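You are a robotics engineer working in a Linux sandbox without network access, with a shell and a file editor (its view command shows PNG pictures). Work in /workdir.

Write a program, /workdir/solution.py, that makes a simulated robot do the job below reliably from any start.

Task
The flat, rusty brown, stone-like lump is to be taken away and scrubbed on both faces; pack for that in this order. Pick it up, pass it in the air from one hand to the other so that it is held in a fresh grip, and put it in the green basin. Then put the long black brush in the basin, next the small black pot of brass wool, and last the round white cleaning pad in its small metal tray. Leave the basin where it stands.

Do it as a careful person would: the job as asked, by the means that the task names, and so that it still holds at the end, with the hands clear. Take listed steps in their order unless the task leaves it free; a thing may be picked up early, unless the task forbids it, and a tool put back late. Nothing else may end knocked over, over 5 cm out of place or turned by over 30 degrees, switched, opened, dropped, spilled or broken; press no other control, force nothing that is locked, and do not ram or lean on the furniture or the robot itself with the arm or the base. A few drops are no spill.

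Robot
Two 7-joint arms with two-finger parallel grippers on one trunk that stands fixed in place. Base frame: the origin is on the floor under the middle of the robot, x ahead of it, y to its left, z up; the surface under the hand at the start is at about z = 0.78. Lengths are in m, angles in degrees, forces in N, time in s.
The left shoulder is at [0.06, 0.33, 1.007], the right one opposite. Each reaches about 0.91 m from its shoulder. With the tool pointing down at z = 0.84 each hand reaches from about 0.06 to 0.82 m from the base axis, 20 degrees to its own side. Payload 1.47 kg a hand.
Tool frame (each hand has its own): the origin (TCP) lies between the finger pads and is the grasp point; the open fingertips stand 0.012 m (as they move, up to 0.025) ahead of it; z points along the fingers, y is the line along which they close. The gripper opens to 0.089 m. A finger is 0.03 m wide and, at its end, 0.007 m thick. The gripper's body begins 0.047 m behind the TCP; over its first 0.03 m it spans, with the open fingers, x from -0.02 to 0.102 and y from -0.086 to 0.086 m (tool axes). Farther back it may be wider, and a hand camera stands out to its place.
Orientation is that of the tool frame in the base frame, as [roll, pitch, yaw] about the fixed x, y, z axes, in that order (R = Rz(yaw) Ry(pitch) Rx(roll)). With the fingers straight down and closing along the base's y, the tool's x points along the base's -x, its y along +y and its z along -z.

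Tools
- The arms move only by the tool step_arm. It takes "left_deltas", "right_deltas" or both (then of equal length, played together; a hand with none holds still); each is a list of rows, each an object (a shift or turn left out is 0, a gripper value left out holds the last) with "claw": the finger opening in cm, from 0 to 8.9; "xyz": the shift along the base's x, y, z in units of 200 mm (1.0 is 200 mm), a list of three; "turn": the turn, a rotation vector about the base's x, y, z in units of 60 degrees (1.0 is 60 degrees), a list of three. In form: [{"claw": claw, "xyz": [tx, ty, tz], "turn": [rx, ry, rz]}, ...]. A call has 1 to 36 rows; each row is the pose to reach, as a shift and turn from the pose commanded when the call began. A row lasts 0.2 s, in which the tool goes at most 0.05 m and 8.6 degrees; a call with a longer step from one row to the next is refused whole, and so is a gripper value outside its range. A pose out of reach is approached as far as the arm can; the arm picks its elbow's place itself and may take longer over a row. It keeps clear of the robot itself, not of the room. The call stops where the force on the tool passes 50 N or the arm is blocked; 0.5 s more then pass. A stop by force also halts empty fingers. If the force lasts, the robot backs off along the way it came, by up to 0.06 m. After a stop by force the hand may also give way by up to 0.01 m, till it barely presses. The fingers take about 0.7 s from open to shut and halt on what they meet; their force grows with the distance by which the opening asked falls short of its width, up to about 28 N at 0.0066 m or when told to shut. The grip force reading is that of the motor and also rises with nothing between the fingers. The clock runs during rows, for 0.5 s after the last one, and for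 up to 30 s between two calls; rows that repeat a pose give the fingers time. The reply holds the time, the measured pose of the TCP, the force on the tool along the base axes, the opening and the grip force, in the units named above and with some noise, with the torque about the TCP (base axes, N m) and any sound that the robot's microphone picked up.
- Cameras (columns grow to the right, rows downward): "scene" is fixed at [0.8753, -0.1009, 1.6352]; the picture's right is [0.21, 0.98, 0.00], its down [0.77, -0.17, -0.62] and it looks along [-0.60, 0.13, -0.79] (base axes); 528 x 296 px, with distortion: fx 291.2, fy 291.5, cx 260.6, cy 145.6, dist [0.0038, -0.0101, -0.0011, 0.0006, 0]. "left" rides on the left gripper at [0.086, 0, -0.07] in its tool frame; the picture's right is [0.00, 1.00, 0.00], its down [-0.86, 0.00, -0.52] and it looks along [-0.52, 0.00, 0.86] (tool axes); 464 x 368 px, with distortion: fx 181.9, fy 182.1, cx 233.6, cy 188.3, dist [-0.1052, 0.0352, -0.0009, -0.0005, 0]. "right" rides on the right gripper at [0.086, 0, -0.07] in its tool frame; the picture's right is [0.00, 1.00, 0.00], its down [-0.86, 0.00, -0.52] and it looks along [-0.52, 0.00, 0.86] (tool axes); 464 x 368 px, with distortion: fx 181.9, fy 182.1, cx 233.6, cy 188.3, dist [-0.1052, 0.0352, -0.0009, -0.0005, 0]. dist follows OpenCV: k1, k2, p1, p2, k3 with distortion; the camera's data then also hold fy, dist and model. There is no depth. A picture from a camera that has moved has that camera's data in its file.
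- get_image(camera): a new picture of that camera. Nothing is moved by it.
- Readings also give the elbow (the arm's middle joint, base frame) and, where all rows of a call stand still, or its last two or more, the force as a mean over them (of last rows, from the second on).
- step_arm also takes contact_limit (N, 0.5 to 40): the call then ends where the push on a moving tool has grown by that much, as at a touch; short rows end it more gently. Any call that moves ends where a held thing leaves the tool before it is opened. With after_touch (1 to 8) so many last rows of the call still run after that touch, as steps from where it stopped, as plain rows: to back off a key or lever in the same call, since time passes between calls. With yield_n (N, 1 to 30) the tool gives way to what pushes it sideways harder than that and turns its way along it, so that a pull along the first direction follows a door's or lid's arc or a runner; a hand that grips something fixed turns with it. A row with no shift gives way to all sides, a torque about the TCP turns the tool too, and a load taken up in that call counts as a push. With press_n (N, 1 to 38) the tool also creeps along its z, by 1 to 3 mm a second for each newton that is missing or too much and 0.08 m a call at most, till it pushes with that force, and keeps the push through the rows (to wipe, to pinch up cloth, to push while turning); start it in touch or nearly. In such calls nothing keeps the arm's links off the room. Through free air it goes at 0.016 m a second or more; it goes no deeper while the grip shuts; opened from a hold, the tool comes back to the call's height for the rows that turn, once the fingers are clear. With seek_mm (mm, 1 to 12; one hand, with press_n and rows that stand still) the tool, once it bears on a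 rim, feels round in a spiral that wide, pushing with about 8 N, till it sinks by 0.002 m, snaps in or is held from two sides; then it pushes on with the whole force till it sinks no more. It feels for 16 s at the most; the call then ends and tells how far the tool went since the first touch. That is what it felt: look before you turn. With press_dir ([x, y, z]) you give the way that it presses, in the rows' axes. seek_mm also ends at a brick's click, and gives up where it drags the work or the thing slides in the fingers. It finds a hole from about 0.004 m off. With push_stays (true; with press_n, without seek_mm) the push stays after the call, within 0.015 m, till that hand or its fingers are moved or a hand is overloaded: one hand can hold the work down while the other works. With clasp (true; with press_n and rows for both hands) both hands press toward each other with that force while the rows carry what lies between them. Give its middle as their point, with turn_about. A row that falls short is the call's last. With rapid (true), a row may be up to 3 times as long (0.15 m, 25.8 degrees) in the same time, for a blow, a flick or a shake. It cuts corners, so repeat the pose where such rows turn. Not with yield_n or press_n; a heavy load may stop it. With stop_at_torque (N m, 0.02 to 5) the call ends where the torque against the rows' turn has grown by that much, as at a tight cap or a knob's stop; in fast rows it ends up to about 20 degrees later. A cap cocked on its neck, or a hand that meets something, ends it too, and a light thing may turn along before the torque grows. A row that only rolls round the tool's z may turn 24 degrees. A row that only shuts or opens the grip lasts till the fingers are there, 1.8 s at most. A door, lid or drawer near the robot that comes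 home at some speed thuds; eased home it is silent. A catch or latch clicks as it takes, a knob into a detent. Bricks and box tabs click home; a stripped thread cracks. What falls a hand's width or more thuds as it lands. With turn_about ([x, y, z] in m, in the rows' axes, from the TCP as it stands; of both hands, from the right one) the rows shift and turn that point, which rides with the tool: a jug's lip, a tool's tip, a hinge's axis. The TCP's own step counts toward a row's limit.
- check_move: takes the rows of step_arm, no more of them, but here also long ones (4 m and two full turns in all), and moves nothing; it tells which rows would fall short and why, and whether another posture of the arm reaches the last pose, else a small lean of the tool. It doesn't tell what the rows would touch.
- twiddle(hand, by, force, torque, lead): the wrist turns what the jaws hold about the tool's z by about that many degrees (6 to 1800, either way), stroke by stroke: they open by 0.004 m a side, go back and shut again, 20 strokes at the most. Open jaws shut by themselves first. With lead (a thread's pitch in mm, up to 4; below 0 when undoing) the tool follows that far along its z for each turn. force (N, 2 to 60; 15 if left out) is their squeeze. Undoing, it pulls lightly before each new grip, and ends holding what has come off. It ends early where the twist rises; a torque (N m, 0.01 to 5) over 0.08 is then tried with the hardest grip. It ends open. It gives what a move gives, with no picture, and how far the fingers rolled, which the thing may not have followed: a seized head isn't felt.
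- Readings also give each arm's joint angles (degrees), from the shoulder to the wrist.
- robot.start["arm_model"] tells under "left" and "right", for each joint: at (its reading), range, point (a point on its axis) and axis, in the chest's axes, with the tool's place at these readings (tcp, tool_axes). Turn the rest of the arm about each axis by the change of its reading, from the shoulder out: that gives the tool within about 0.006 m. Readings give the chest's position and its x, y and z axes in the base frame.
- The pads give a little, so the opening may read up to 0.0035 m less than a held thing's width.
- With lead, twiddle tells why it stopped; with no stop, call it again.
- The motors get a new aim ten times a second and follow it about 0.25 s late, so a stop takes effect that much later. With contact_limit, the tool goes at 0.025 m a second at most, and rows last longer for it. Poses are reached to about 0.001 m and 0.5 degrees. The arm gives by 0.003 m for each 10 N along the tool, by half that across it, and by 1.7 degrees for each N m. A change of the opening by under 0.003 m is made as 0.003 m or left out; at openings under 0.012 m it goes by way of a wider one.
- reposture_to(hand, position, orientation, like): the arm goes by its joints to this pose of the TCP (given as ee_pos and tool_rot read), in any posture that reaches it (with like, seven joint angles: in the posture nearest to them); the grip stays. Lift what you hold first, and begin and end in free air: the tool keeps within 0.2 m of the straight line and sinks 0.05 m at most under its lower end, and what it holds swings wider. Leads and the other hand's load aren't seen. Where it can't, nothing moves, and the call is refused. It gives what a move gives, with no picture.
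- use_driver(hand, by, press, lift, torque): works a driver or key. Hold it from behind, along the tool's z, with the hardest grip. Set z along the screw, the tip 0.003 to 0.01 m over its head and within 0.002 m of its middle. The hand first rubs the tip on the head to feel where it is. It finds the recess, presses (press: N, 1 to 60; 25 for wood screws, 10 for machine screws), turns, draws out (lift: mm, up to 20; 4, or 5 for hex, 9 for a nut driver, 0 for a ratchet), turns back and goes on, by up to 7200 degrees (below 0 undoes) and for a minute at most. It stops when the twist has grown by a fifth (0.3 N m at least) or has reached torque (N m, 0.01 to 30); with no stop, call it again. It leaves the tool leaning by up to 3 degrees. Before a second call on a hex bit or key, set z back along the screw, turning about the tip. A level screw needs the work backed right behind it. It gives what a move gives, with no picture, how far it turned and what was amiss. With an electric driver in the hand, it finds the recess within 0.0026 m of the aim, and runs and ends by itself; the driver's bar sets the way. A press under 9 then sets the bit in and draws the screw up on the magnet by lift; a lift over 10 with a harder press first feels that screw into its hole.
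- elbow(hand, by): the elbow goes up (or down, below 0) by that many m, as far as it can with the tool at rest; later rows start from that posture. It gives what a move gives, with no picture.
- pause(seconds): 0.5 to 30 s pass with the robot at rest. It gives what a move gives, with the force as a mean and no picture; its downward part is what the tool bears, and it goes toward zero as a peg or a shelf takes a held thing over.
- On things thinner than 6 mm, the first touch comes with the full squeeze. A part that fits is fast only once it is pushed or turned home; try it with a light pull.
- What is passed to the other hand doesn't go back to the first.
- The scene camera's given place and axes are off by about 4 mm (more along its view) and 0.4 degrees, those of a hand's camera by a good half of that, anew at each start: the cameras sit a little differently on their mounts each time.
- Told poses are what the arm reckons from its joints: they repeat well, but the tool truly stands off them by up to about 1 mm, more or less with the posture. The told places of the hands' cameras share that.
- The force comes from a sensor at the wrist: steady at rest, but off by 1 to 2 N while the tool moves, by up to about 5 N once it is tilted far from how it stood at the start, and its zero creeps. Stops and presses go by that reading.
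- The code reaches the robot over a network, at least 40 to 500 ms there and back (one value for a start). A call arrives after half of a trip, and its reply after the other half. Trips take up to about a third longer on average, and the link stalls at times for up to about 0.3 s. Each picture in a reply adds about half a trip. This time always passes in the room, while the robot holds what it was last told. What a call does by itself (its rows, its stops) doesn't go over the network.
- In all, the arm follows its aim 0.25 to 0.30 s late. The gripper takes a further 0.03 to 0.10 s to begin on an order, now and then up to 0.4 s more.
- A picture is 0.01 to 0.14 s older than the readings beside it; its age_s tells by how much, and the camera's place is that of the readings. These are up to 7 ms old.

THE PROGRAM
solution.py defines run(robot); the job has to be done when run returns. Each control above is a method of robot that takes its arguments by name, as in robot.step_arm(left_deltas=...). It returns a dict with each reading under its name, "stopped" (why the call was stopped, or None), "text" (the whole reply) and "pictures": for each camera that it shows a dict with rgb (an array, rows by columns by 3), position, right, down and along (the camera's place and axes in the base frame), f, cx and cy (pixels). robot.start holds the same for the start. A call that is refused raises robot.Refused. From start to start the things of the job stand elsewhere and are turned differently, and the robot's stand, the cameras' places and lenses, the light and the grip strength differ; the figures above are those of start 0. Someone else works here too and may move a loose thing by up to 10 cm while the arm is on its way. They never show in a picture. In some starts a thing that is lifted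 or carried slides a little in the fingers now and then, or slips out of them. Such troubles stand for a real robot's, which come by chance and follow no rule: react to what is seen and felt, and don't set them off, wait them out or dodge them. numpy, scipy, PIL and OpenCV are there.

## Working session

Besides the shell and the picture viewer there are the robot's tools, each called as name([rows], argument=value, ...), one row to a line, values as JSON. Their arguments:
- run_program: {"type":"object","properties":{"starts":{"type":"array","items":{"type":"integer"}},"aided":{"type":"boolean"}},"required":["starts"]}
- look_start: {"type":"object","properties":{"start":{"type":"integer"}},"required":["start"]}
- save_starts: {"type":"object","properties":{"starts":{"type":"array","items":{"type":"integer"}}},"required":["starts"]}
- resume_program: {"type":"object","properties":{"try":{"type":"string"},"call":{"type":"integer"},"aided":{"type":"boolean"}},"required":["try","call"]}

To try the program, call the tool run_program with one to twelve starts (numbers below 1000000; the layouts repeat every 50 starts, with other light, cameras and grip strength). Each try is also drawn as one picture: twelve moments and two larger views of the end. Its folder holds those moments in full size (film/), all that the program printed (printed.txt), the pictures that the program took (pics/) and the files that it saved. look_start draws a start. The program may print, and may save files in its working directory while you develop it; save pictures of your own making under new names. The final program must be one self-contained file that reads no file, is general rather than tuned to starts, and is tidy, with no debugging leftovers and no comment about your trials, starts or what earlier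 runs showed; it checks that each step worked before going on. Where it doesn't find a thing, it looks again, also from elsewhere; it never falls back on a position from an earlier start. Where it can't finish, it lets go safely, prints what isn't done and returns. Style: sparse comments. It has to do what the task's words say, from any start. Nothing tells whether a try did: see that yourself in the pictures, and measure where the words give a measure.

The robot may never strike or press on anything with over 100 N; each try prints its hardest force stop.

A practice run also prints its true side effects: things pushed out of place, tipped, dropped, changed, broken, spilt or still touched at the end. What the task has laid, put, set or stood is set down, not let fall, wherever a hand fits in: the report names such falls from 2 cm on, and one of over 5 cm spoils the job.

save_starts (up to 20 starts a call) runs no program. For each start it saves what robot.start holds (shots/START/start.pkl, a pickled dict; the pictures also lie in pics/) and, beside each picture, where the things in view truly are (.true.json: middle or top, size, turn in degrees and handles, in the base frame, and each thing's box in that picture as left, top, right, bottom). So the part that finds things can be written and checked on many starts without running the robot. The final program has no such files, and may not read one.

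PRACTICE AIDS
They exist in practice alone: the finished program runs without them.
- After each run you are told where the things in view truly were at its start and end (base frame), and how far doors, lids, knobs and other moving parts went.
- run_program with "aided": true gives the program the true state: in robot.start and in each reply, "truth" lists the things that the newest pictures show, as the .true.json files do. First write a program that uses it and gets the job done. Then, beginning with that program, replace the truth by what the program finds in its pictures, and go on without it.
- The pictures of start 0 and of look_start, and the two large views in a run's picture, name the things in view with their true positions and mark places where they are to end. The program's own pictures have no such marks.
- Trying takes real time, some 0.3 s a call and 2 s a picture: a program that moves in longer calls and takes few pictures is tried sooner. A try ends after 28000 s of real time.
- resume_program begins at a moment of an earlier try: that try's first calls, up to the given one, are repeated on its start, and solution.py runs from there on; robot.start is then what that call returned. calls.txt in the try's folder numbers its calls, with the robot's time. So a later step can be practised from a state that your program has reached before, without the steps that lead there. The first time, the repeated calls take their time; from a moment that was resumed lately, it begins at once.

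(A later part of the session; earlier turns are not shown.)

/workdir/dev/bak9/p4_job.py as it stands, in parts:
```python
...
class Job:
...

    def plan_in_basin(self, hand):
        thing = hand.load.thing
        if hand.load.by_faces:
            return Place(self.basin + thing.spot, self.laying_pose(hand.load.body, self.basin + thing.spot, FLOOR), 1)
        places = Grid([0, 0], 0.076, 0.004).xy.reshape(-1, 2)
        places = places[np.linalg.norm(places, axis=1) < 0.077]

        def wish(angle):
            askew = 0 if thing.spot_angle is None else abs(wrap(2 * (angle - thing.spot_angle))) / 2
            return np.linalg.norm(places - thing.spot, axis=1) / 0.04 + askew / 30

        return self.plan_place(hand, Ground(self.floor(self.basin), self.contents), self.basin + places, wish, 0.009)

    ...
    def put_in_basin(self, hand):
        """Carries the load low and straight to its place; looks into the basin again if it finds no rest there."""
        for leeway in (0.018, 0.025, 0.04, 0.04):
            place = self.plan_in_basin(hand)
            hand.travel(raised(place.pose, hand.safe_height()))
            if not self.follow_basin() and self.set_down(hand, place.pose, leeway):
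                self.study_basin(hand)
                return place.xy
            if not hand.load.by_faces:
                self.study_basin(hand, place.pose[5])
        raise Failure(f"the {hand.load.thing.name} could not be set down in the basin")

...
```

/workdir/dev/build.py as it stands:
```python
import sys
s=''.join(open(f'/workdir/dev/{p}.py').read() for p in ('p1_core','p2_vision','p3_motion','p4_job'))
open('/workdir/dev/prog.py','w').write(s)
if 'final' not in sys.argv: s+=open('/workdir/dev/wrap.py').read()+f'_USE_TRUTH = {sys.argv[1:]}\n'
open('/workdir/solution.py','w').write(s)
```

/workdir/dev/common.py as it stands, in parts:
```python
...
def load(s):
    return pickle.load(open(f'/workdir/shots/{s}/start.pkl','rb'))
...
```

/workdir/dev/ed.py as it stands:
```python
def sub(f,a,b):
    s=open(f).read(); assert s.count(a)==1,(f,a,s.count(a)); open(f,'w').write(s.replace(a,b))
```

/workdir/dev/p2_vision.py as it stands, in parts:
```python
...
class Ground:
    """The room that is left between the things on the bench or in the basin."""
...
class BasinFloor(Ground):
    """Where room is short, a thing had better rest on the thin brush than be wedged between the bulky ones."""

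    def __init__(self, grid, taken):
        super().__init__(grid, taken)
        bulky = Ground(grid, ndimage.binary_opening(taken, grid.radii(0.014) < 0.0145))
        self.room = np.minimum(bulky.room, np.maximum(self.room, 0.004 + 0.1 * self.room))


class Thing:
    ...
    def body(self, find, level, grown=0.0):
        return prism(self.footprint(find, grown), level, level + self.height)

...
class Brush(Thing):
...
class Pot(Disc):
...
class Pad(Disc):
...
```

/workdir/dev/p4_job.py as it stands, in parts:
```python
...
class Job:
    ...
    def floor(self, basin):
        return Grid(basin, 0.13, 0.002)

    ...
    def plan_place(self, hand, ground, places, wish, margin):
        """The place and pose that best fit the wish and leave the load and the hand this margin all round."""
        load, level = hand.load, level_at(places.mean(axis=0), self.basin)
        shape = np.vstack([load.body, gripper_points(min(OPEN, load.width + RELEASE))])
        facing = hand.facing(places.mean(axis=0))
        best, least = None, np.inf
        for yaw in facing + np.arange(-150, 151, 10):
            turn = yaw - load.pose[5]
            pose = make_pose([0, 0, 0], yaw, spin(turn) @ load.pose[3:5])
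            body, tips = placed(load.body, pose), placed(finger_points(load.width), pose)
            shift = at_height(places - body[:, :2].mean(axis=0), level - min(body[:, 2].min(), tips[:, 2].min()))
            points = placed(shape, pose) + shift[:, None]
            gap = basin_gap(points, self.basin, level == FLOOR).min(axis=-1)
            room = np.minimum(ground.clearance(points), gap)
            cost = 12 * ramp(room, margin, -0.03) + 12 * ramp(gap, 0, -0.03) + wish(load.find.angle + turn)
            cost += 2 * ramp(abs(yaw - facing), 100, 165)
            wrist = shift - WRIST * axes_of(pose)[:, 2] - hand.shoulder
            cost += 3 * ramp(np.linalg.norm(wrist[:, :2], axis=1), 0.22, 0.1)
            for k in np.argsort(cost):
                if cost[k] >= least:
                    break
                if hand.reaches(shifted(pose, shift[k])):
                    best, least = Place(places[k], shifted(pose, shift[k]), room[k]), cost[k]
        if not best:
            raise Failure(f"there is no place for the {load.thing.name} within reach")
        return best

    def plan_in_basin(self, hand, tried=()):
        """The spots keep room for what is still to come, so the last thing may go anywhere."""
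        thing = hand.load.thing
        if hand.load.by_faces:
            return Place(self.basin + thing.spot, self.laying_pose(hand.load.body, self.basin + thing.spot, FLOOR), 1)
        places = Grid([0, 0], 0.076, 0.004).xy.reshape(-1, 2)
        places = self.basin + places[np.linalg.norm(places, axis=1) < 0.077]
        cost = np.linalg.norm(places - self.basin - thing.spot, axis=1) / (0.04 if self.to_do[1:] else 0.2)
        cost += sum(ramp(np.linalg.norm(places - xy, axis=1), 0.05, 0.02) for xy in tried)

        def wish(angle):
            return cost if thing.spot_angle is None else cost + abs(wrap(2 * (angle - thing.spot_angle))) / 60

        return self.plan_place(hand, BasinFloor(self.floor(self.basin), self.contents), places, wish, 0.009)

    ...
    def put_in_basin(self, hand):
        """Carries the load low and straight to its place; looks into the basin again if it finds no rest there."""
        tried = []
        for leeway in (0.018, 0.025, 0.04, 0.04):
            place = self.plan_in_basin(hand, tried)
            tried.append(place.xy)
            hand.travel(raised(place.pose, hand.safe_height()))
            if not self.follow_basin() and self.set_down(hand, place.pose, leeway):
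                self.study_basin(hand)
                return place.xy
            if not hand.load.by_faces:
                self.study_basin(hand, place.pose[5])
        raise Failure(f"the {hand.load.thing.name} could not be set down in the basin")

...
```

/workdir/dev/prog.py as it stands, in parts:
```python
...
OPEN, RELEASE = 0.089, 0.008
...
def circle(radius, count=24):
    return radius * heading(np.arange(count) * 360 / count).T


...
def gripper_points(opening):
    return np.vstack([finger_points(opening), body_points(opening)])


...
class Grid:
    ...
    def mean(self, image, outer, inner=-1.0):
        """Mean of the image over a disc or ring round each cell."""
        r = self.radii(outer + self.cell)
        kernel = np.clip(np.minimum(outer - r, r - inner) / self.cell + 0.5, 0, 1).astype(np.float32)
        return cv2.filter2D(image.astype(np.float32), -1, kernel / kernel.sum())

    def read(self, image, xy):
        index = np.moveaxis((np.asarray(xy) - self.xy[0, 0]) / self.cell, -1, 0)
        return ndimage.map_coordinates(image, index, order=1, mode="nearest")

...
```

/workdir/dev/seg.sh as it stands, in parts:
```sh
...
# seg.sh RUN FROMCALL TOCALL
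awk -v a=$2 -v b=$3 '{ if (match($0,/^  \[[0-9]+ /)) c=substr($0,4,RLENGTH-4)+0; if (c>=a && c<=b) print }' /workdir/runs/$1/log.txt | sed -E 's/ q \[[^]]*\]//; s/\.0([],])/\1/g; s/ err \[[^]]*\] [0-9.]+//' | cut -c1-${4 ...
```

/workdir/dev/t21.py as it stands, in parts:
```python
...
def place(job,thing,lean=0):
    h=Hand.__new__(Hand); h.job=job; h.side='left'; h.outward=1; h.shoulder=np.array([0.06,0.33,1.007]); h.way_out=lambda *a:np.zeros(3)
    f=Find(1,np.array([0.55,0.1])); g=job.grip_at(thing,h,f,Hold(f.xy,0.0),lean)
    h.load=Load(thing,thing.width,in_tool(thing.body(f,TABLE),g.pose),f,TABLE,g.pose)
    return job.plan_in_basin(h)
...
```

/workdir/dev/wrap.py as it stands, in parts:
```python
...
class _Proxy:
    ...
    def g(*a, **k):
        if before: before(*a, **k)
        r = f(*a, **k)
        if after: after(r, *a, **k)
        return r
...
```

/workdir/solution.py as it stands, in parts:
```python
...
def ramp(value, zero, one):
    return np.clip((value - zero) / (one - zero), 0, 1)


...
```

```bash
cd /workdir/dev; python - <<'E'
from ed import sub
sub('p2_vision.py','np.maximum(self.room, 0.004 + 0.1 * self.room))','self.room + 0.005)')
sub('p2_vision.py','"""Where room is short, a thing had better rest on the thin brush than be wedged between the bulky ones."""','"""A thing had better graze the thin brush than be wedged between the bulky ones."""')
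E
python build.py final; python t19.py
cat > t22.py <<'E'
from t21 import *
def sim(c):
    basin,contents=c
    job=Job.__new__(Job); job.basin=basin; job.contents=contents; pot,pad=Pot(),Pad()
    job.to_do=[pot,pad]; p=place(job,pot); fl=job.floor(basin); g=Ground(fl,contents)
    job.contents=contents|(np.linalg.norm(fl.xy-p.xy,axis=-1)<0.036); job.to_do=[pad]; q=place(job,pad)
    return p.room,q.room,fl.read(g.room,p.xy+circle(0.034)).min(),fl.read(g.room,q.xy+circle(0.028)).min(),*(p.xy-basin),*(q.xy-basin)
if __name__=='__main__':
    C=pickle.load(open('basins.pkl','rb')); names=list(C)
    with mp.Pool(2) as pool: R=np.array(pool.map(sim,[C[n] for n in names]))
    np.set_printoptions(suppress=True,linewidth=150)
    print(np.percentile(R[:,:4],[0,5,25,50],axis=0).round(4),np.median(R[:,4:],0).round(3))
    for k in np.argsort(R[:,:2].min(1))[:8]: print('    ',names[k],R[k].round(4))
E
OMP_NUM_THREADS=1 python t22.py
```

```text
['[-0.072  0.02 ] room 0.0039', '[-0.072  0.02 ] room 0.0039', '[-0.024  0.068] room 0.0040', '[-0.072 -0.004] room 0.0045', '[-0.032  0.064] room 0.0032', '[-0.04   0.064] room 0.0028', '[-0.072  0.02 ] room 0.0039', '[-0.032  0.044] room 0.0030']
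[[ 0.0065  0.0031 -0.0035 -0.0044]
 [ 0.0089  0.0047  0.0041  0.0017]
 [ 0.0095  0.008   0.0062  0.0173]
 [ 0.0106  0.009   0.0079  0.0215]] [0.    0.048 0.068 0.012]
     034_start396 [ 0.0085  0.0031  0.0082  0.0008  0.02    0.048  -0.068   0.032 ]
     031_start359 [ 0.0091  0.0039  0.0079 -0.0021  0.02    0.044  -0.072   0.02  ]
     1009 [ 0.0094  0.004   0.004  -0.0044  0.032   0.036  -0.072  -0.02  ]
     032_start375 [ 0.0093  0.0041  0.011  -0.0021  0.024   0.044  -0.068   0.028 ]
     030_start309 [ 0.009   0.0042  0.0073 -0.0021  0.02    0.044  -0.068   0.028 ]
     037_start482 [0.0101 0.0064 0.0092 0.0112 0.012  0.048  0.072  0.    ]
     032_start376 [ 0.0065  0.009  -0.0035  0.0201 -0.004   0.052   0.068   0.012 ]
     030_start304 [0.0092 0.0077 0.0045 0.0116 0.008  0.044  0.068  0.004 ]
```

View /workdir/view/a.png

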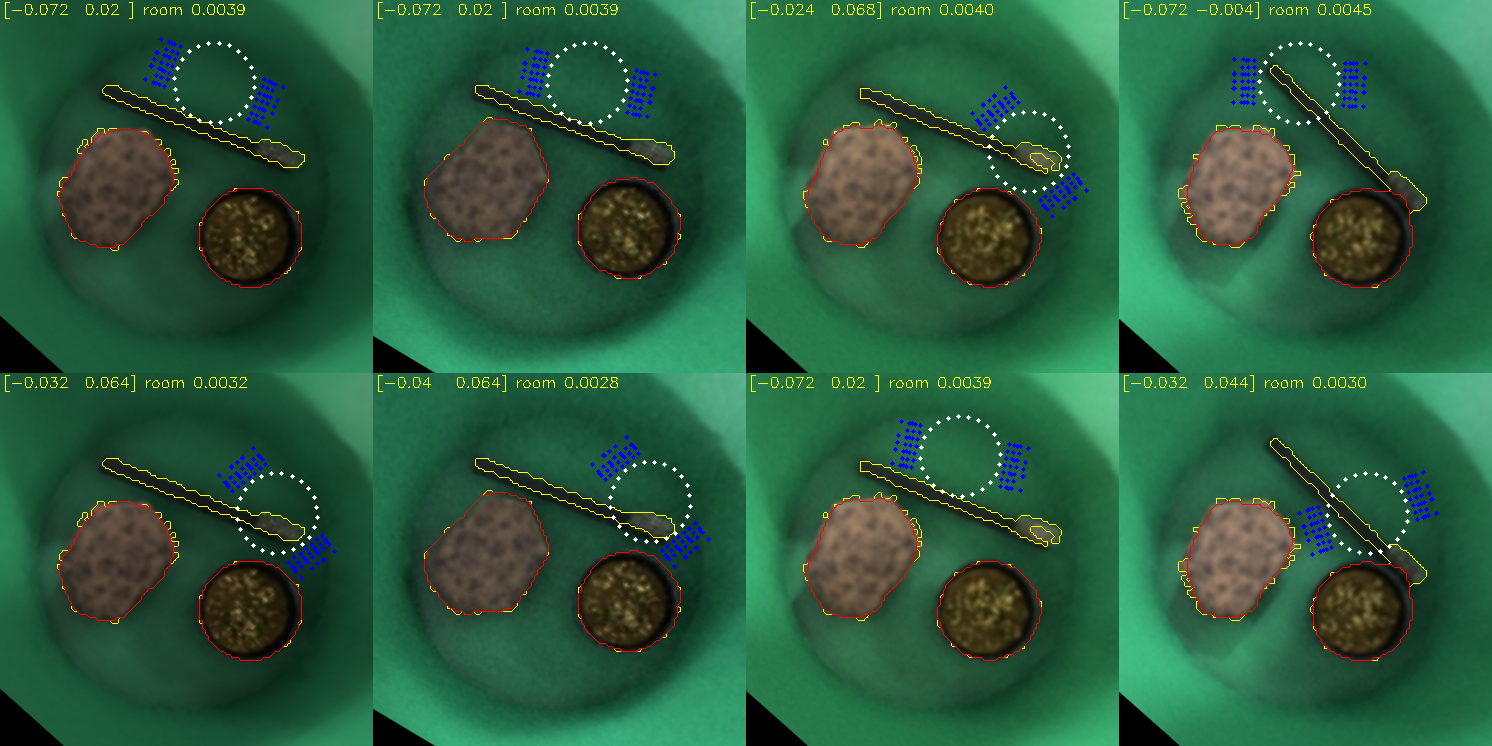

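```bash
cd /workdir/dev; python - <<'E'
from ed import sub
sub('p4_job.py','''        shape = np.vstack([load.body, gripper_points(min(OPEN, load.width + RELEASE))])
        facing''','''        inner = (load.body + load.body.mean(axis=0)) / 2
        shape = np.vstack([load.body, inner, gripper_points(min(OPEN, load.width + RELEASE))])
        facing''')
E
python build.py final; python t19.py; OMP_NUM_THREADS=1 python t22.py
```

```text
['[-0.072  0.02 ] room 0.0039', '[-0.072  0.02 ] room 0.0039', '[-0.072  0.02 ] room 0.0039', '[-0.064  0.04 ] room 0.0033', '[-0.044  0.056] room 0.0009', '[ 0.056 -0.016] room -0.0008', '[-0.028  0.064] room 0.0023', '[-0.068 -0.032] room 0.0022']
[[ 0.0085  0.0024  0.0035 -0.0021]
 [ 0.0089  0.0047  0.0045  0.0016]
 [ 0.0095  0.008   0.0063  0.0173]
 [ 0.0106  0.009   0.0079  0.0215]] [0.    0.048 0.068 0.012]
     1009 [ 0.0094  0.0024  0.004  -0.0012  0.032   0.036  -0.052   0.056 ]
     034_start396 [ 0.0085  0.0031  0.0082  0.0008  0.02    0.048  -0.068   0.032 ]
     031_start359 [ 0.0091  0.0039  0.0079 -0.0021  0.02    0.044  -0.072   0.02  ]
     032_start375 [ 0.0093  0.0041  0.011  -0.0021  0.024   0.044  -0.068   0.028 ]
     030_start309 [ 0.009   0.0042  0.0073 -0.0021  0.02    0.044  -0.068   0.028 ]
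     037_start482 [0.0101 0.0064 0.0092 0.0112 0.012  0.048  0.072  0.    ]
     030_start304 [0.0092 0.0077 0.0045 0.0116 0.008  0.044  0.068  0.004 ]
     031_start350 [0.0116 0.008  0.0072 0.0201 0.     0.048  0.068  0.016 ]
```

View /workdir/view/a.png

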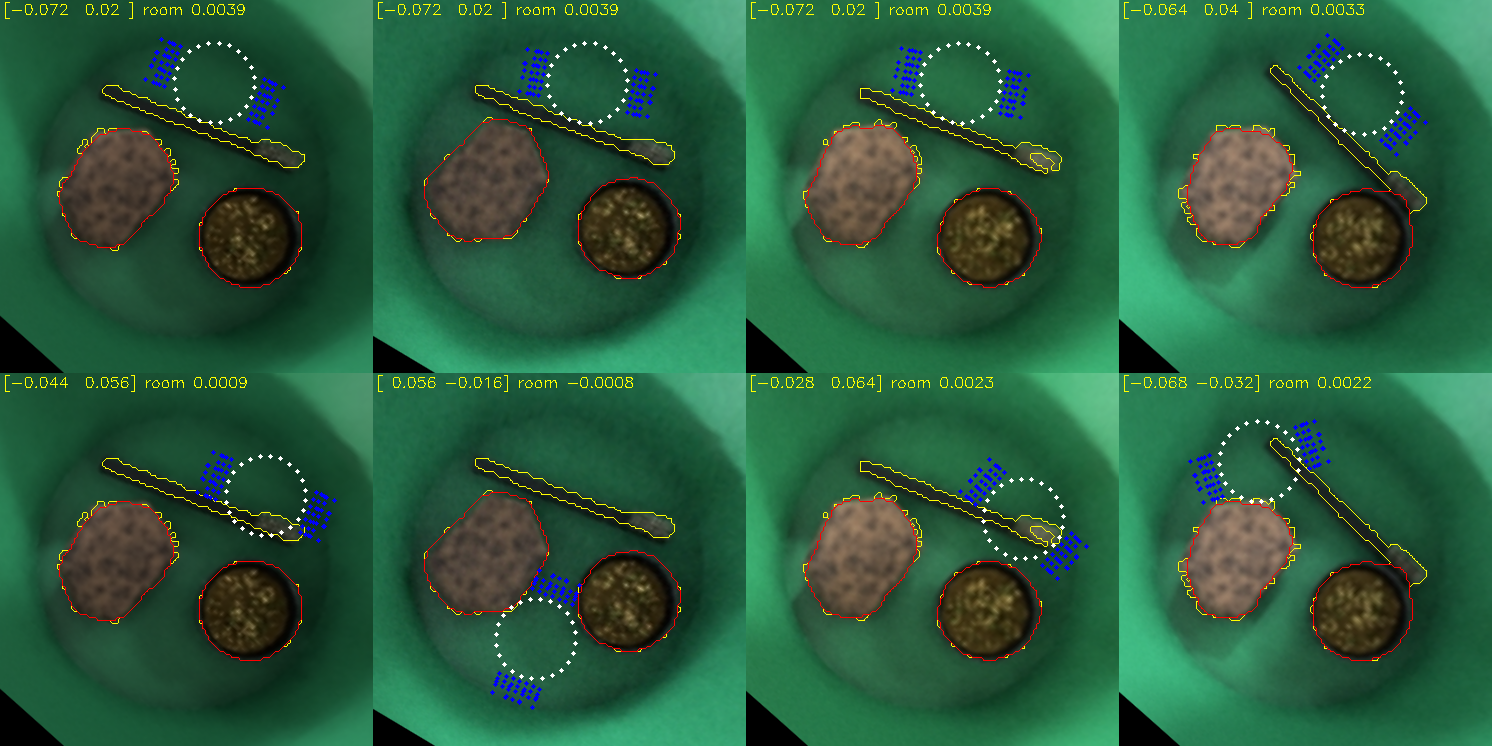

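```bash
cd /workdir/dev; python - <<'E'
from ed import sub
sub('p4_job.py','def plan_in_basin(self, hand, tried=()):','def plan_in_basin(self, hand):')
sub('p4_job.py','''        cost += sum(ramp(np.linalg.norm(places - xy, axis=1), 0.05, 0.02) for xy in tried)
''','')
sub('p4_job.py','''        tried = []
''','')
sub('p4_job.py','''            place = self.plan_in_basin(hand, tried)
            tried.append(place.xy)
''','''            place = self.plan_in_basin(hand)
''')
E
cat > x_slant.py <<'E'

_run2 = run
def run(robot):
    k = int(abs(robot.start['left_ee_pos'][0]) * 1e4 + abs(robot.start['right_ee_pos'][1]) * 1e4) % 3
    holds = Brush.holds
    if k == 0: Brush.GRIPS = ((0.063, 0.0), (0.05, 1.0))
    elif k == 1: Brush.holds = lambda s, f: holds(s, f)[1::2]
    else: Brush.GRIPS = ((-0.042, 0.0), (-0.054, 1.0))
    print('variant', k)
    _run2(robot)
E
python build.py; cat x_slant.py >> ../solution.py; diff bak9/p4_job.py p4_job.py; diff bak9/p2_vision.py p2_vision.py
```

```text
424c424,425
<         shape = np.vstack([load.body, gripper_points(min(OPEN, load.width + RELEASE))])
---
>         inner = (load.body + load.body.mean(axis=0)) / 2
>         shape = np.vstack([load.body, inner, gripper_points(min(OPEN, load.width + RELEASE))])
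448a450
>         """The spots keep room for what is still to come, so the last thing may go anywhere."""
453c455,456
<         places = places[np.linalg.norm(places, axis=1) < 0.077]
---
>         places = self.basin + places[np.linalg.norm(places, axis=1) < 0.077]
>         cost = np.linalg.norm(places - self.basin - thing.spot, axis=1) / (0.04 if self.to_do[1:] else 0.2)
456,457c459
<             askew = 0 if thing.spot_angle is None else abs(wrap(2 * (angle - thing.spot_angle))) / 2
<             return np.linalg.norm(places - thing.spot, axis=1) / 0.04 + askew / 30
---
>             return cost if thing.spot_angle is None else cost + abs(wrap(2 * (angle - thing.spot_angle))) / 60
459c461
<         return self.plan_place(hand, Ground(self.floor(self.basin), self.contents), self.basin + places, wish, 0.009)
---
>         return self.plan_place(hand, BasinFloor(self.floor(self.basin), self.contents), places, wish, 0.009)
93a94,102
> class BasinFloor(Ground):
>     """A thing had better graze the thin brush than be wedged between the bulky ones."""
> 
>     def __init__(self, grid, taken):
>         super().__init__(grid, taken)
>         bulky = Ground(grid, ndimage.binary_opening(taken, grid.radii(0.014) < 0.0145))
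>         self.room = np.minimum(bulky.room, self.room + 0.005)
> 
> 
```

run_program(starts=[1009,426,427,428,429,430,431,433], aided=true)

```text
start 1009: the program ran to its end; ended at 493 s after 189 calls; force stops 0; side effects: none; picture: runs/041_start1009/film.png
truly, at the start (base frame, m): rusty scrap iron lump middle [0.245, -0.182, 0.792], turned -9.0 degrees; basin top [0.34, 0.08, 0.784], turned 90.0 degrees; flux brush middle [0.629, -0.038, 0.789], turned 91.0 degrees; brass wool tip cleaner middle [0.643, 0.089, 0.795], turned 179.0 degrees; alcohol pad middle [0.831, 0.081, 0.787], turned 19.0 degrees; insulating tape middle [0.5, -0.215, 0.789], turned 90.0 degrees; lid middle [0.52, -0.12, 0.798], turned 90.0 degrees; soldering station middle [0.544, 0.33, 0.83], turned 90.0 degrees; basin middle [0.34, 0.08, 0.833], turned 90.0 degrees; rosin tin middle [0.52, -0.12, 0.79], turned 90.0 degrees; soldering iron middle [0.573, 0.18, 0.825], turned -180.0 degrees; tube neck board middle [0.535, -0.331, 0.789], turned 90.0 degrees; soldering station switch middle [0.611, 0.294, 0.814], turned to -12.0 degrees (shut -12.0, open 12.0); soldering iron stand middle [0.58, 0.18, 0.807], turned 90.0 degrees; solder reel middle [0.566, -0.022, 0.794], turned 70.0 degrees; temperature dial middle [0.618, 0.348, 0.813], turned to 0.0 degrees (shut 0.0, open 270.0)
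truly, at the end (base frame, m): rusty scrap iron lump middle [0.343, 0.026, 0.796], turned 31.0 degrees; basin top [0.34, 0.08, 0.784], turned 90.0 degrees; flux brush middle [0.306, 0.075, 0.793], turned 57.0 degrees; brass wool tip cleaner middle [0.374, 0.134, 0.809], turned 97.0 degrees; alcohol pad middle [0.411, 0.067, 0.791], turned 27.0 degrees; soldering station plug middle [0.52, 0.603, 0.88], turned 0.0 degrees; cross screwdriver middle [0.23, -0.5, 0.795], turned 90.0 degrees; soldering station cord middle [0.514, 0.51, 0.794]; soldering station middle [0.544, 0.33, 0.83], turned 90.0 degrees; anode cap middle [0.545, -0.495, 0.787], turned 90.0 degrees; tube neck board middle [0.535, -0.331, 0.789], turned 90.0 degrees; degaussing lead middle [0.599, -0.606, 0.8]; temperature dial middle [0.618, 0.348, 0.813], turned to 0.0 degrees (shut 0.0, open 270.0); bench power supply plug middle [0.68, 0.603, 0.88], turned 0.0 degrees; insulating tape middle [0.5, -0.215, 0.789], turned 90.0 degrees; soldering station switch middle [0.611, 0.294, 0.814], turned to -12.0 degrees (shut -12.0, open 12.0)
truly, parts that move: soldering station switch turns from -12 (shut) to 12 (open) degrees: -12 at the start, -12 to -12 on the way, -12 at the end; temperature dial turns from 0 (shut) to 270 (open) degrees: 0 at the start, 0 to 0 on the way, 0 at the end; lighter lever slides from 0 (shut) to 3 (open) mm: -0 at the start, -0 to -0 on the way, -0 at the end
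variant 1
the rusty lump slipped from the right hand; fetching it again
the rusty lump slipped from the right hand; fetching it again
All four things are in the basin.
cpu 16 s pics 38 calls 189

start 426: the program ran to its end; ended at 413 s after 179 calls; force stops 0; side effects: none; picture: runs/041_start426/film.png
truly, at the start (base frame, m): rusty scrap iron lump middle [0.294, -0.158, 0.792], turned 176.0 degrees; basin top [0.34, 0.13, 0.784], turned 90.0 degrees; flux brush middle [0.62, -0.015, 0.789], turned 94.0 degrees; brass wool tip cleaner middle [0.54, 0.13, 0.795], turned 90.0 degrees; alcohol pad middle [0.631, 0.145, 0.787], turned 100.0 degrees; insulating tape middle [0.5, -0.165, 0.789], turned 90.0 degrees; basin middle [0.34, 0.13, 0.833], turned 90.0 degrees; lid middle [0.52, -0.07, 0.798], turned 90.0 degrees; rosin tin middle [0.52, -0.07, 0.79], turned 90.0 degrees; tube neck board middle [0.535, -0.281, 0.789], turned 90.0 degrees; solder reel middle [0.566, 0.028, 0.794], turned 70.0 degrees; soldering iron middle [0.573, 0.23, 0.825], turned -180.0 degrees; soldering station middle [0.544, 0.38, 0.83], turned 90.0 degrees
truly, at the end (base frame, m): rusty scrap iron lump middle [0.342, 0.075, 0.796], turned 29.0 degrees; basin top [0.34, 0.13, 0.784], turned 90.0 degrees; flux brush middle [0.62, -0.015, 0.789], turned 94.0 degrees; brass wool tip cleaner middle [0.54, 0.13, 0.795], turned 90.0 degrees; alcohol pad middle [0.631, 0.145, 0.787], turned 100.0 degrees; cross screwdriver middle [0.23, -0.45, 0.795], turned 90.0 degrees; soldering station plug middle [0.52, 0.653, 0.88], turned 0.0 degrees; soldering station middle [0.544, 0.38, 0.83], turned 90.0 degrees; soldering station cord middle [0.514, 0.56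, 0.794]; anode cap middle [0.545, -0.445, 0.787], turned 90.0 degrees; degaussing lead middle [0.599, -0.556, 0.8]; tube screw middle [0.571, -0.682, 0.837], turned 99.0 degrees; temperature dial middle [0.618, 0.398, 0.813], turned to 0.0 degrees (shut 0.0, open 270.0); tube neck board middle [0.535, -0.281, 0.789], turned 90.0 degrees; soldering station switch middle [0.611, 0.344, 0.814], turned to -12.0 degrees (shut -12.0, open 12.0); basin middle [0.34, 0.13, 0.833], turned 90.0 degrees
truly, parts that move: temperature dial turns from 0 (shut) to 270 (open) degrees: 0 at the start, 0 to 0 on the way, 0 at the end; soldering station switch turns from -12 (shut) to 12 (open) degrees: -12 at the start, -12 to -12 on the way, -12 at the end
variant 0
Stopped: the black brush could not be picked up. Left undone: black brush, pot of brass wool, cleaning pad.
cpu 23 s pics 42 calls 179

start 427: the program ran to its end; ended at 407 s after 180 calls; force stops 0; side effects: none; picture: runs/041_start427/film.png
truly, at the start (base frame, m): rusty scrap iron lump middle [0.343, -0.152, 0.792], turned 4.0 degrees; basin top [0.39, 0.13, 0.784], turned 90.0 degrees; flux brush middle [0.67, -0.015, 0.789], turned 94.0 degrees; brass wool tip cleaner middle [0.485, -0.085, 0.795], turned -85.0 degrees; alcohol pad middle [0.653, 0.129, 0.787], turned -142.0 degrees; basin middle [0.39, 0.13, 0.833], turned 90.0 degrees; insulating tape middle [0.55, -0.165, 0.789], turned 90.0 degrees; lid middle [0.57, -0.07, 0.798], turned 90.0 degrees; rosin tin middle [0.57, -0.07, 0.79], turned 90.0 degrees; soldering iron middle [0.623, 0.23, 0.825], turned -180.0 degrees; tube neck board middle [0.585, -0.281, 0.789], turned 90.0 degrees; solder reel middle [0.616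, 0.028, 0.794], turned 70.0 degrees; soldering station middle [0.594, 0.38, 0.83], turned 90.0 degrees
truly, at the end (base frame, m): rusty scrap iron lump middle [0.392, 0.074, 0.796], turned -141.0 degrees; basin top [0.39, 0.13, 0.784], turned 90.0 degrees; flux brush middle [0.67, -0.015, 0.789], turned 94.0 degrees; brass wool tip cleaner middle [0.485, -0.085, 0.795], turned -85.0 degrees; alcohol pad middle [0.653, 0.129, 0.787], turned -142.0 degrees; cross screwdriver middle [0.28, -0.45, 0.795], turned 90.0 degrees; soldering station plug middle [0.57, 0.653, 0.88], turned 0.0 degrees; soldering station middle [0.594, 0.38, 0.83], turned 90.0 degrees; soldering station cord middle [0.564, 0.56, 0.794]; anode cap middle [0.595, -0.445, 0.787], turned 90.0 degrees; basin middle [0.39, 0.13, 0.833], turned 90.0 degrees; tube neck board middle [0.585, -0.281, 0.789], turned 90.0 degrees
truly, parts that move: soldering station switch turns from -12 (shut) to 12 (open) degrees: -12 at the start, -12 to -12 on the way, -12 at the end; temperature dial turns from 0 (shut) to 270 (open) degrees: 0 at the start, 0 to 0 on the way, 0 at the end
variant 0
Stopped: the black brush could not be picked up. Left undone: black brush, pot of brass wool, cleaning pad.
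cpu 23 s pics 42 calls 180

start 428: the program ran to its end; ended at 381 s after 181 calls; force stops 0; side effects: none; picture: runs/041_start428/film.png
truly, at the start (base frame, m): rusty scrap iron lump middle [0.415, -0.209, 0.792], turned 13.0 degrees; basin top [0.39, 0.18, 0.784], turned 90.0 degrees; flux brush middle [0.67, 0.035, 0.789], turned 94.0 degrees; brass wool tip cleaner middle [0.59, 0.18, 0.795], turned 90.0 degrees; alcohol pad middle [0.709, 0.177, 0.787], turned -145.0 degrees; insulating tape middle [0.55, -0.115, 0.789], turned 90.0 degrees; lid middle [0.57, -0.02, 0.798], turned 90.0 degrees; rosin tin middle [0.57, -0.02, 0.79], turned 90.0 degrees; basin middle [0.39, 0.18, 0.833], turned 90.0 degrees; tube neck board middle [0.585, -0.231, 0.789], turned 90.0 degrees; solder reel middle [0.616, 0.078, 0.794], turned 70.0 degrees
truly, at the end (base frame, m): rusty scrap iron lump middle [0.392, 0.133, 0.796], turned -140.0 degrees; basin top [0.39, 0.18, 0.784], turned 90.0 degrees; flux brush middle [0.67, 0.035, 0.789], turned 94.0 degrees; brass wool tip cleaner middle [0.59, 0.18, 0.795], turned 90.0 degrees; alcohol pad middle [0.709, 0.177, 0.787], turned -145.0 degrees; cross screwdriver middle [0.28, -0.4, 0.795], turned 90.0 degrees; soldering station middle [0.594, 0.43, 0.83], turned 90.0 degrees; basin middle [0.39, 0.18, 0.833], turned 90.0 degrees; anode cap middle [0.595, -0.395, 0.787], turned 90.0 degrees; degaussing lead middle [0.649, -0.506, 0.8]
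truly, parts that move: soldering station switch turns from -12 (shut) to 12 (open) degrees: -12 at the start, -12 to -12 on the way, -12 at the end
variant 0
Stopped: the black brush could not be picked up. Left undone: black brush, pot of brass wool, cleaning pad.
cpu 23 s pics 42 calls 181

start 429: the program ran to its end; ended at 293 s after 119 calls; force stops 0; side effects: none; picture: runs/041_start429/film.png
truly, at the start (base frame, m): rusty scrap iron lump middle [0.382, -0.211, 0.792], turned -86.0 degrees; basin top [0.34, 0.08, 0.784], turned 90.0 degrees; flux brush middle [0.62, -0.065, 0.789], turned 94.0 degrees; brass wool tip cleaner middle [0.54, 0.08, 0.795], turned 90.0 degrees; alcohol pad middle [0.648, 0.093, 0.787], turned -124.0 degrees; basin middle [0.34, 0.08, 0.833], turned 90.0 degrees; lid middle [0.52, -0.12, 0.798], turned 90.0 degrees; insulating tape middle [0.5, -0.215, 0.789], turned 90.0 degrees; rosin tin middle [0.52, -0.12, 0.79], turned 90.0 degrees; tube neck board middle [0.535, -0.331, 0.789], turned 90.0 degrees; solder reel middle [0.566, -0.022, 0.794], turned 70.0 degrees; soldering iron middle [0.573, 0.18, 0.825], turned -180.0 degrees; soldering station middle [0.544, 0.33, 0.83], turned 90.0 degrees
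truly, at the end (base frame, m): rusty scrap iron lump middle [0.345, 0.03, 0.796], turned -148.0 degrees; basin top [0.34, 0.08, 0.784], turned 90.0 degrees; flux brush middle [0.293, 0.098, 0.793], turned 65.0 degrees; brass wool tip cleaner middle [0.348, 0.123, 0.799], turned 67.0 degrees; alcohol pad middle [0.412, 0.091, 0.791], turned 114.0 degrees; soldering station plug middle [0.52, 0.603, 0.88], turned 0.0 degrees; cross screwdriver middle [0.23, -0.5, 0.795], turned 90.0 degrees; soldering station cord middle [0.514, 0.51, 0.794]; soldering station middle [0.544, 0.33, 0.83], turned 90.0 degrees; anode cap middle [0.545, -0.495, 0.787], turned 90.0 degrees; tube neck board middle [0.535, -0.331, 0.789], turned 90.0 degrees; temperature dial middle [0.618, 0.348, 0.813], turned to 0.0 degrees (shut 0.0, open 270.0); bench power supply plug middle [0.68, 0.603, 0.88], turned 0.0 degrees; insulating tape middle [0.5, -0.215, 0.789], turned 90.0 degrees; soldering station switch middle [0.611, 0.294, 0.814], turned to -12.0 degrees (shut -12.0, open 12.0)
truly, parts that move: temperature dial turns from 0 (shut) to 270 (open) degrees: 0 at the start, 0 to 0 on the way, 0 at the end; soldering station switch turns from -12 (shut) to 12 (open) degrees: -12 at the start, -12 to -12 on the way, -12 at the end; lighter lever slides from 0 (shut) to 3 (open) mm: -0 at the start, -0 to -0 on the way, -0 at the end
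variant 2
All four things are in the basin.
cpu 10 s pics 26 calls 119

start 430: the program ran to its end; ended at 417 s after 190 calls; force stops 0; side effects: none; picture: runs/041_start430/film.png
truly, at the start (base frame, m): rusty scrap iron lump middle [0.366, -0.203, 0.792], turned 110.0 degrees; basin top [0.39, 0.08, 0.784], turned 90.0 degrees; flux brush middle [0.67, -0.065, 0.789], turned 94.0 degrees; brass wool tip cleaner middle [0.59, 0.08, 0.795], turned 90.0 degrees; alcohol pad middle [0.685, 0.091, 0.787], turned 85.0 degrees; basin middle [0.39, 0.08, 0.833], turned 90.0 degrees; soldering iron middle [0.623, 0.18, 0.825], turned -180.0 degrees; insulating tape middle [0.55, -0.215, 0.789], turned 90.0 degrees; soldering station middle [0.594, 0.33, 0.83], turned 90.0 degrees; lid middle [0.57, -0.12, 0.798], turned 90.0 degrees
truly, at the end (base frame, m): rusty scrap iron lump middle [0.391, 0.027, 0.796], turned 31.0 degrees; basin top [0.39, 0.08, 0.784], turned 90.0 degrees; flux brush middle [0.67, -0.065, 0.789], turned 94.0 degrees; brass wool tip cleaner middle [0.59, 0.08, 0.795], turned 90.0 degrees; alcohol pad middle [0.685, 0.091, 0.787], turned 85.0 degrees; cross screwdriver middle [0.28, -0.5, 0.795], turned 90.0 degrees; soldering station plug middle [0.57, 0.603, 0.88], turned 0.0 degrees; soldering station cord middle [0.564, 0.51, 0.794]; soldering station middle [0.594, 0.33, 0.83], turned 90.0 degrees; tube neck board middle [0.585, -0.331, 0.789], turned 90.0 degrees
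truly, parts that move: soldering station switch turns from -12 (shut) to 12 (open) degrees: -12 at the start, -12 to -12 on the way, -12 at the end; temperature dial turns from 0 (shut) to 270 (open) degrees: 0 at the start, 0 to 0 on the way, 0 at the end
variant 0
Stopped: the black brush could not be picked up. Left undone: black brush, pot of brass wool, cleaning pad.
cpu 23 s pics 42 calls 190

start 431: the program ran to its end; ended at 277 s after 115 calls; force stops 0; side effects: none; picture: runs/041_start431/film.png
truly, at the start (base frame, m): rusty scrap iron lump middle [0.354, -0.229, 0.792], turned 170.0 degrees; basin top [0.39, 0.08, 0.784], turned 90.0 degrees; flux brush middle [0.495, -0.352, 0.789], turned -107.0 degrees; brass wool tip cleaner middle [0.59, 0.08, 0.795], turned 90.0 degrees; alcohol pad middle [0.675, 0.09, 0.787], turned 90.0 degrees; basin middle [0.39, 0.08, 0.833], turned 90.0 degrees; soldering iron middle [0.623, 0.18, 0.825], turned -180.0 degrees; solder reel middle [0.616, -0.022, 0.794], turned 70.0 degrees; lid middle [0.57, -0.12, 0.798], turned 90.0 degrees; soldering iron stand middle [0.63, 0.18, 0.807], turned 90.0 degrees; rosin tin middle [0.57, -0.12, 0.79], turned 90.0 degrees; soldering station middle [0.594, 0.33, 0.83], turned 90.0 degrees; insulating tape middle [0.55, -0.215, 0.789], turned 90.0 degrees
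truly, at the end (base frame, m): rusty scrap iron lump middle [0.39, 0.031, 0.796], turned 31.0 degrees; basin top [0.39, 0.08, 0.784], turned 90.0 degrees; flux brush middle [0.362, 0.112, 0.793], turned -129.0 degrees; brass wool tip cleaner middle [0.416, 0.113, 0.799], turned 22.0 degrees; alcohol pad middle [0.338, 0.134, 0.794], turned 115.0 degrees; cross screwdriver middle [0.28, -0.5, 0.795], turned 90.0 degrees; soldering station plug middle [0.57, 0.603, 0.88], turned 0.0 degrees; soldering station cord middle [0.564, 0.51, 0.794]; soldering station middle [0.594, 0.33, 0.83], turned 90.0 degrees; anode cap middle [0.595, -0.495, 0.787], turned 90.0 degrees; tube neck board middle [0.585, -0.331, 0.789], turned 90.0 degrees
truly, parts that move: temperature dial turns from 0 (shut) to 270 (open) degrees: 0 at the start, 0 to 0 on the way, 0 at the end; soldering station switch turns from -12 (shut) to 12 (open) degrees: -12 at the start, -12 to -12 on the way, -12 at the end
variant 0
All four things are in the basin.
cpu 10 s pics 25 calls 115

start 433: the program ran to its end; ended at 390 s after 180 calls; force stops 0; side effects: none; picture: runs/041_start433/film.png
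truly, at the start (base frame, m): rusty scrap iron lump middle [0.337, -0.301, 0.792], turned -111.0 degrees; basin top [0.34, 0.08, 0.784], turned 90.0 degrees; flux brush middle [0.62, -0.065, 0.789], turned 94.0 degrees; brass wool tip cleaner middle [0.54, 0.08, 0.795], turned 90.0 degrees; alcohol pad middle [0.631, 0.09, 0.787], turned 51.0 degrees; basin middle [0.34, 0.08, 0.833], turned 90.0 degrees; insulating tape middle [0.5, -0.215, 0.789], turned 90.0 degrees; lid middle [0.52, -0.12, 0.798], turned 90.0 degrees; soldering iron middle [0.573, 0.18, 0.825], turned -180.0 degrees; rosin tin middle [0.52, -0.12, 0.79], turned 90.0 degrees; soldering station middle [0.544, 0.33, 0.83], turned 90.0 degrees; tube neck board middle [0.535, -0.331, 0.789], turned 90.0 degrees; soldering iron stand middle [0.58, 0.18, 0.807], turned 90.0 degrees
truly, at the end (base frame, m): rusty scrap iron lump middle [0.344, 0.03, 0.796], turned -142.0 degrees; basin top [0.34, 0.08, 0.784], turned 90.0 degrees; flux brush middle [0.62, -0.065, 0.789], turned 94.0 degrees; brass wool tip cleaner middle [0.54, 0.08, 0.795], turned 90.0 degrees; alcohol pad middle [0.631, 0.09, 0.787], turned 51.0 degrees; cross screwdriver middle [0.23, -0.5, 0.795], turned 90.0 degrees; soldering station middle [0.544, 0.33, 0.83], turned 90.0 degrees; anode cap middle [0.545, -0.495, 0.787], turned 90.0 degrees; tube neck board middle [0.535, -0.331, 0.789], turned 90.0 degrees; temperature dial middle [0.618, 0.348, 0.813], turned to 0.0 degrees (shut 0.0, open 270.0); degaussing lead middle [0.599, -0.606, 0.8]; insulating tape middle [0.5, -0.215, 0.789], turned 90.0 degrees; soldering station switch middle [0.611, 0.294, 0.814], turned to -12.0 degrees (shut -12.0, open 12.0)
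truly, parts that move: soldering station switch turns from -12 (shut) to 12 (open) degrees: -12 at the start, -12 to -12 on the way, -12 at the end; temperature dial turns from 0 (shut) to 270 (open) degrees: 0 at the start, 0 to 0 on the way, 0 at the end
variant 0
Stopped: the black brush could not be picked up. Left undone: black brush, pot of brass wool, cleaning pad.
cpu 23 s pics 42 calls 180
```

```bash
cd /workdir/dev; awk '/^PACK black/,0' ../runs/041_start426/log.txt | sed -E 's/ q \[[^]]*\]//; s/\.0([],])/\1/g' | cut -c1-200 | sed -n 1,40p; echo ......; awk '/^PACK black/,0' ../runs/041_start1009/log.txt | sed -E 's/ q \[[^]]*\]//; s/\.0([],])/\1/g; s/ err \[[^]]*\] [0-9.]+//' | grep -A12 "^PUT_IN" | cut -c1-190; grep "study_basin" ../runs/041_start1009/log.txt ../runs/041_start431/log.txt ../runs/041_start429/log.txt
```

```text
PACK black brush
PICK black brush
  [45 118s] l [0.611, 0.082, 1.023] [20, -9, -24]  err [-0.1, 0, 0.2] 0.2 w 0.0799 F [0.3, 0.1, 0.2]  
  pic 9 left survey call 47
  find black brush pic 9 score 1.00 [0.62, -0.013] ang 94 roll 0 ERR [0.3, 1.9] yaw 0.4 tilt 0
  grip ('left', [0.615, 0.05, 0.805], [0, -0, -86], ('ASIDE', [0.01, 0, 0]))
  [48 125s] l [0.615, 0.05, 0.935] [0, -0, -86]  err [-0, -0, -0.1] 0.2 w 0.0887 F [0.2, 0.1, 0.3]  
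  pic 10 left look_closely call 49
  find black brush pic 10 score 1.00 [0.619, -0.015] ang 94 roll 0 ERR [-0.7, -0.1] yaw 0.0 tilt 0
  grip ('left', [0.615, 0.048, 0.805], [0, -0, -86], ('ASIDE', [0.014, -0.014, 0]))
CLOSE_ON black brush
  [51 130s] l [0.615, 0.048, 0.935] [0, -0, -86]  err [0.4, 0.4, -0.1] 0.3 w 0.0197 F [0.2, 0.1, 0.3]  
  [52 135s] l [0.615, 0.048, 0.845] [0, -0, -86] T err [-0.2, -0.3, -0.3] 0.2 w 0.0197 F [0.2, 0.1, 0.3] IN [63, -1, 56] tilt 0 yaw -180 
  pic 11 left close_on call 53
  find black brush pic 11 score 0.70 [0.619, -0.016] ang 95 roll 0 ERR [-0.7, -1.1] yaw 0.6 tilt 0
  find black brush pic 11 score 0.56 [0.619, -0.016] ang 97 roll 0 ERR [-0.8, -0.9] yaw 3.0 tilt 0
  [54 138s] l [0.614, 0.047, 0.835] [0, -0, -85]  err [-0, 0.3, 0.5] 0.1 w 0.0197 F [0.1, 0.1, 0.3] IN [62, -1, 47] tilt 0 yaw 179 
  MOVED call 55 solder reel [0.566, 0.028, 0.794] -> [0.571, 0.03, 0.799] d 0.007 yaw 70.0 -> 70.0 tilt 15
  [55 140s] l [0.614, 0.047, 0.805] [0, -0, -85] T err [0.8, 0.3, 19.6] 0.1 w 0.0197 F [1, 0.3, 2.4] IN [62, 0, 36] tilt 0 yaw 179 stopped in row 8 (left hand): the force on the tool changed by as muc
  [56 142s] l [0.615, 0.047, 0.935] [0, -0, -85]  err [-1, 0, -0.5] 0.1 w 0.0197 F [0.2, 0, 0.1]  
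  [57 144s] l [0.615, 0.048, 0.935] [0, -0, -86]  err [0.1, 0.3, -0.2] 0.1 w 0.0197 F [0.3, -0.1, 0]  
  pic 12 left look_closely call 58
  find black brush pic 12 score 1.00 [0.619, -0.015] ang 94 roll 0 ERR [-0.5, -0.2] yaw -0.3 tilt 0
  grip ('left', [0.615, 0.048, 0.805], [0, -0, -86], ('ASIDE', [0.02, 0, 0]))
CLOSE_ON black brush
  [59 147s] l [0.615, 0.048, 0.935] [0, -0, -86]  err [-0.4, 0, 0] 0.2 w 0.0197 F [0.4, 0, 0.1]  
  [60 152s] l [0.615, 0.048, 0.845] [0, -0, -86] T err [0.5, 0.2, 0.3] 0.2 w 0.0197 F [0.2, 0.1, 0.1] IN [63, -0, 57] tilt 0 yaw -180 
  pic 13 left close_on call 61
  find black brush pic 13 score 0.68 [0.62, -0.016] ang 95 roll 0 ERR [-0.5, -1.2] yaw 0.8 tilt 0
  find black brush pic 13 score 0.40 [0.62, -0.015] ang 93 roll 0 ERR [-0.2, -0.2] yaw -1.0 tilt 0
  [62 155s] l [0.614, 0.047, 0.835] [0, -0, -85]  err [-0.2, -0.4, -0.4] 0.3 w 0.0197 F [0.3, 0.1, 0.3] IN [61, -1, 46] tilt 0 yaw 179 
  MOVED call 63 solder reel [0.569, 0.029, 0.794] -> [0.573, 0.031, 0.798] d 0.006 yaw 71.0 -> 71.0 tilt 14
  [63 157s] l [0.614, 0.047, 0.805] [0, -0, -85] T err [0.6, -0.3, 19.7] 0.3 w 0.0197 F [0.9, 0.9, 3.2] IN [61, 0, 36] tilt 0 yaw 179 stopped in row 8 (left hand): the force on the tool changed by as 
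  [64 160s] l [0.615, 0.046, 0.935] [0, -0, -85]  err [-1.3, -0.7, -1] 0.1 w 0.0197 F [0.3, 0.1, 0.2]  
  [65 161s] l [0.615, 0.048, 0.935] [0, -0, -86]  err [0.6, 0.7, -0.3] 0.4 w 0.0197 F [0.3, 0.1, 0.2]  
  pic 14 left look_closely call 66
  find black brush pic 14 score 0.99 [0.619, -0.014] ang 94 roll 0 ERR [-0.7, 0.7] yaw 0.2 tilt 0
  grip ('left', [0.616, 0.036, 0.805], [0, -0, -86], ('ASIDE', [0.017, 0.01, 0]))
CLOSE_ON black brush
  [67 164s] l [0.616, 0.036, 0.935] [0, -0, -86]  err [0.5, 0.3, 0.4] 0.3 w 0.0197 F [0.3, 0.1, 0.2]  
......
PUT_IN_BASIN black brush
  place [0.332, 0.108, 0.809] [0, 0, 56] rel [-0.028, 0] room 0.009
  [135 358s] r [0.332, 0.108, 0.995] [0, 0, 56]  w 0.0119 F [-0.3, 0.4, -0.1] IN [-40, 0, 16] tilt 0 yaw 0 
  pic 26 scene follow_basin call 136
  follow False
  [137 361s] r [0.332, 0.108, 0.995] [0, 0, 56]  w 0.0119 F [-0.1, 0.6, -0.1] IN [-41, -1, 16] tilt 0 yaw -0 
  [139 370s] r [0.332, 0.108, 0.854] [0, 0, 56] T w 0.0119 F [0.2, 0.5, 0] IN [-41, -0, 16] tilt 0 yaw 0 
  [140 375s] r [0.332, 0.108, 0.797] [0, 0, 56] T w 0.0119 F [0.2, 0.4, 0] IN [-40, -0, 16] tilt 0 yaw 0 stopped in row 19 (right hand): the force on the tool changed by as mu
  [142 378s] r [0.332, 0.109, 0.935] [0, -0, 56]  w 0.0201 F [0.1, 0.6, -0.2]  
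  [143 380s] r [0.329, 0.062, 1.02] [0, 0, 56]  w 0.0201 F [-0.1, 0.5, -0.4]  
  pic 27 right study_basin call 144
  basin [0.34, 0.08] [0, 0] taken cm2 65.72
  gained True 16.9
--
PUT_IN_BASIN pot of brass wool
  place [0.372, 0.131, 0.816] [0, -0, -132] rel [0.032, 0.052] room 0.008
  [158 417s] l [0.372, 0.131, 0.935] [0, -0, -132]  w 0.0663 F [-0.2, -0.4, -1.7] IN [-2, 0, 17] tilt 0 yaw -131 
  pic 31 scene follow_basin call 159
  follow False
  [160 419s] l [0.372, 0.131, 0.935] [0, -0, -132]  w 0.0663 F [-0.3, -0.5, -1.4] IN [-2, 0, 16] tilt 0 yaw -131 
  [161 424s] l [0.372, 0.131, 0.861] [0, -0, -132] T w 0.0663 F [-0.5, -0.1, -1.9] IN [-2, 0, 16] tilt 0 yaw -132 
  [162 427s] l [0.372, 0.131, 0.804] [0, -0, -132] T w 0.0663 F [-0.5, -0.2, -2] IN [-2, 0, 17] tilt 1 yaw -131 stopped in row 12 (left hand): the force on the tool changed by as muc
  [164 430s] l [0.372, 0.131, 0.935] [0, -0, -132]  w 0.0742 F [-0.5, 0.2, -0.4]  
  [165 435s] l [0.325, 0.093, 1.02] [0, 0, -42]  w 0.0742 F [-0.6, 0.2, -0.3]  
  pic 32 left study_basin call 166
  basin [0.34, 0.078] [0, -2] taken cm2 106.2
  gained True 42.6
--
PUT_IN_BASIN cleaning pad
  place [0.41, 0.067, 0.811] [24, -5, -12] rel [0.072, -0.012] room 0.005
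  [180 470s] l [0.41, 0.067, 0.935] [24, -5, -12]  w 0.0554 F [-0.3, 0, -0.8] IN [-8, 0, 18] tilt 0 yaw 39 
  pic 36 scene follow_basin call 181
  follow False
  [182 472s] l [0.41, 0.067, 0.935] [24, -5, -12]  w 0.0554 F [-0.2, 0.2, -0.1] IN [-8, 0, 18] tilt 0 yaw 39 
  [183 476s] l [0.41, 0.067, 0.856] [24, -5, -12] T w 0.0554 F [-0.3, 0.3, -0.7] IN [-8, 0, 18] tilt 0 yaw 39 
  [184 481s] l [0.41, 0.067, 0.799] [24, -5, -12] T w 0.0554 F [0, 0.6, 0.5] IN [-8, -0, 18] tilt 0 yaw 39 stopped in row 20 (left hand): the force on the tool changed by as muc
  [186 485s] l [0.41, 0.067, 0.935] [24, -5, -12]  w 0.0637 F [-0.1, 0.1, -0.2]  
  [187 488s] l [0.325, 0.091, 1.02] [0, 0, -42]  w 0.0637 F [-0.3, -0.2, -0.5]  
  pic 37 left study_basin call 188
  basin [0.34, 0.078] [0, -2] taken cm2 132.96
  gained True 26.6
../runs/041_start1009/log.txt:  pic 1 left study_basin call 5
../runs/041_start1009/log.txt:  pic 2 left study_basin call 7
../runs/041_start1009/log.txt:  pic 20 left study_basin call 112
../runs/041_start1009/log.txt:  pic 27 right study_basin call 144
../runs/041_start1009/log.txt:  pic 32 left study_basin call 166
../runs/041_start1009/log.txt:  pic 37 left study_basin call 188
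../runs/041_start431/log.txt:  pic 1 left study_basin call 5
../runs/041_start431/log.txt:  pic 8 left study_basin call 44
../runs/041_start431/log.txt:  pic 14 right study_basin call 71
../runs/041_start431/log.txt:  pic 19 left study_basin call 93
../runs/041_start431/log.txt:  pic 24 left study_basin call 114
../runs/041_start429/log.txt:  pic 1 left study_basin call 5
../runs/041_start429/log.txt:  pic 8 left study_basin call 43
../runs/041_start429/log.txt:  pic 15 right study_basin call 75
../runs/041_start429/log.txt:  pic 20 left study_basin call 97
../runs/041_start429/log.txt:  pic 25 left study_basin call 118
```

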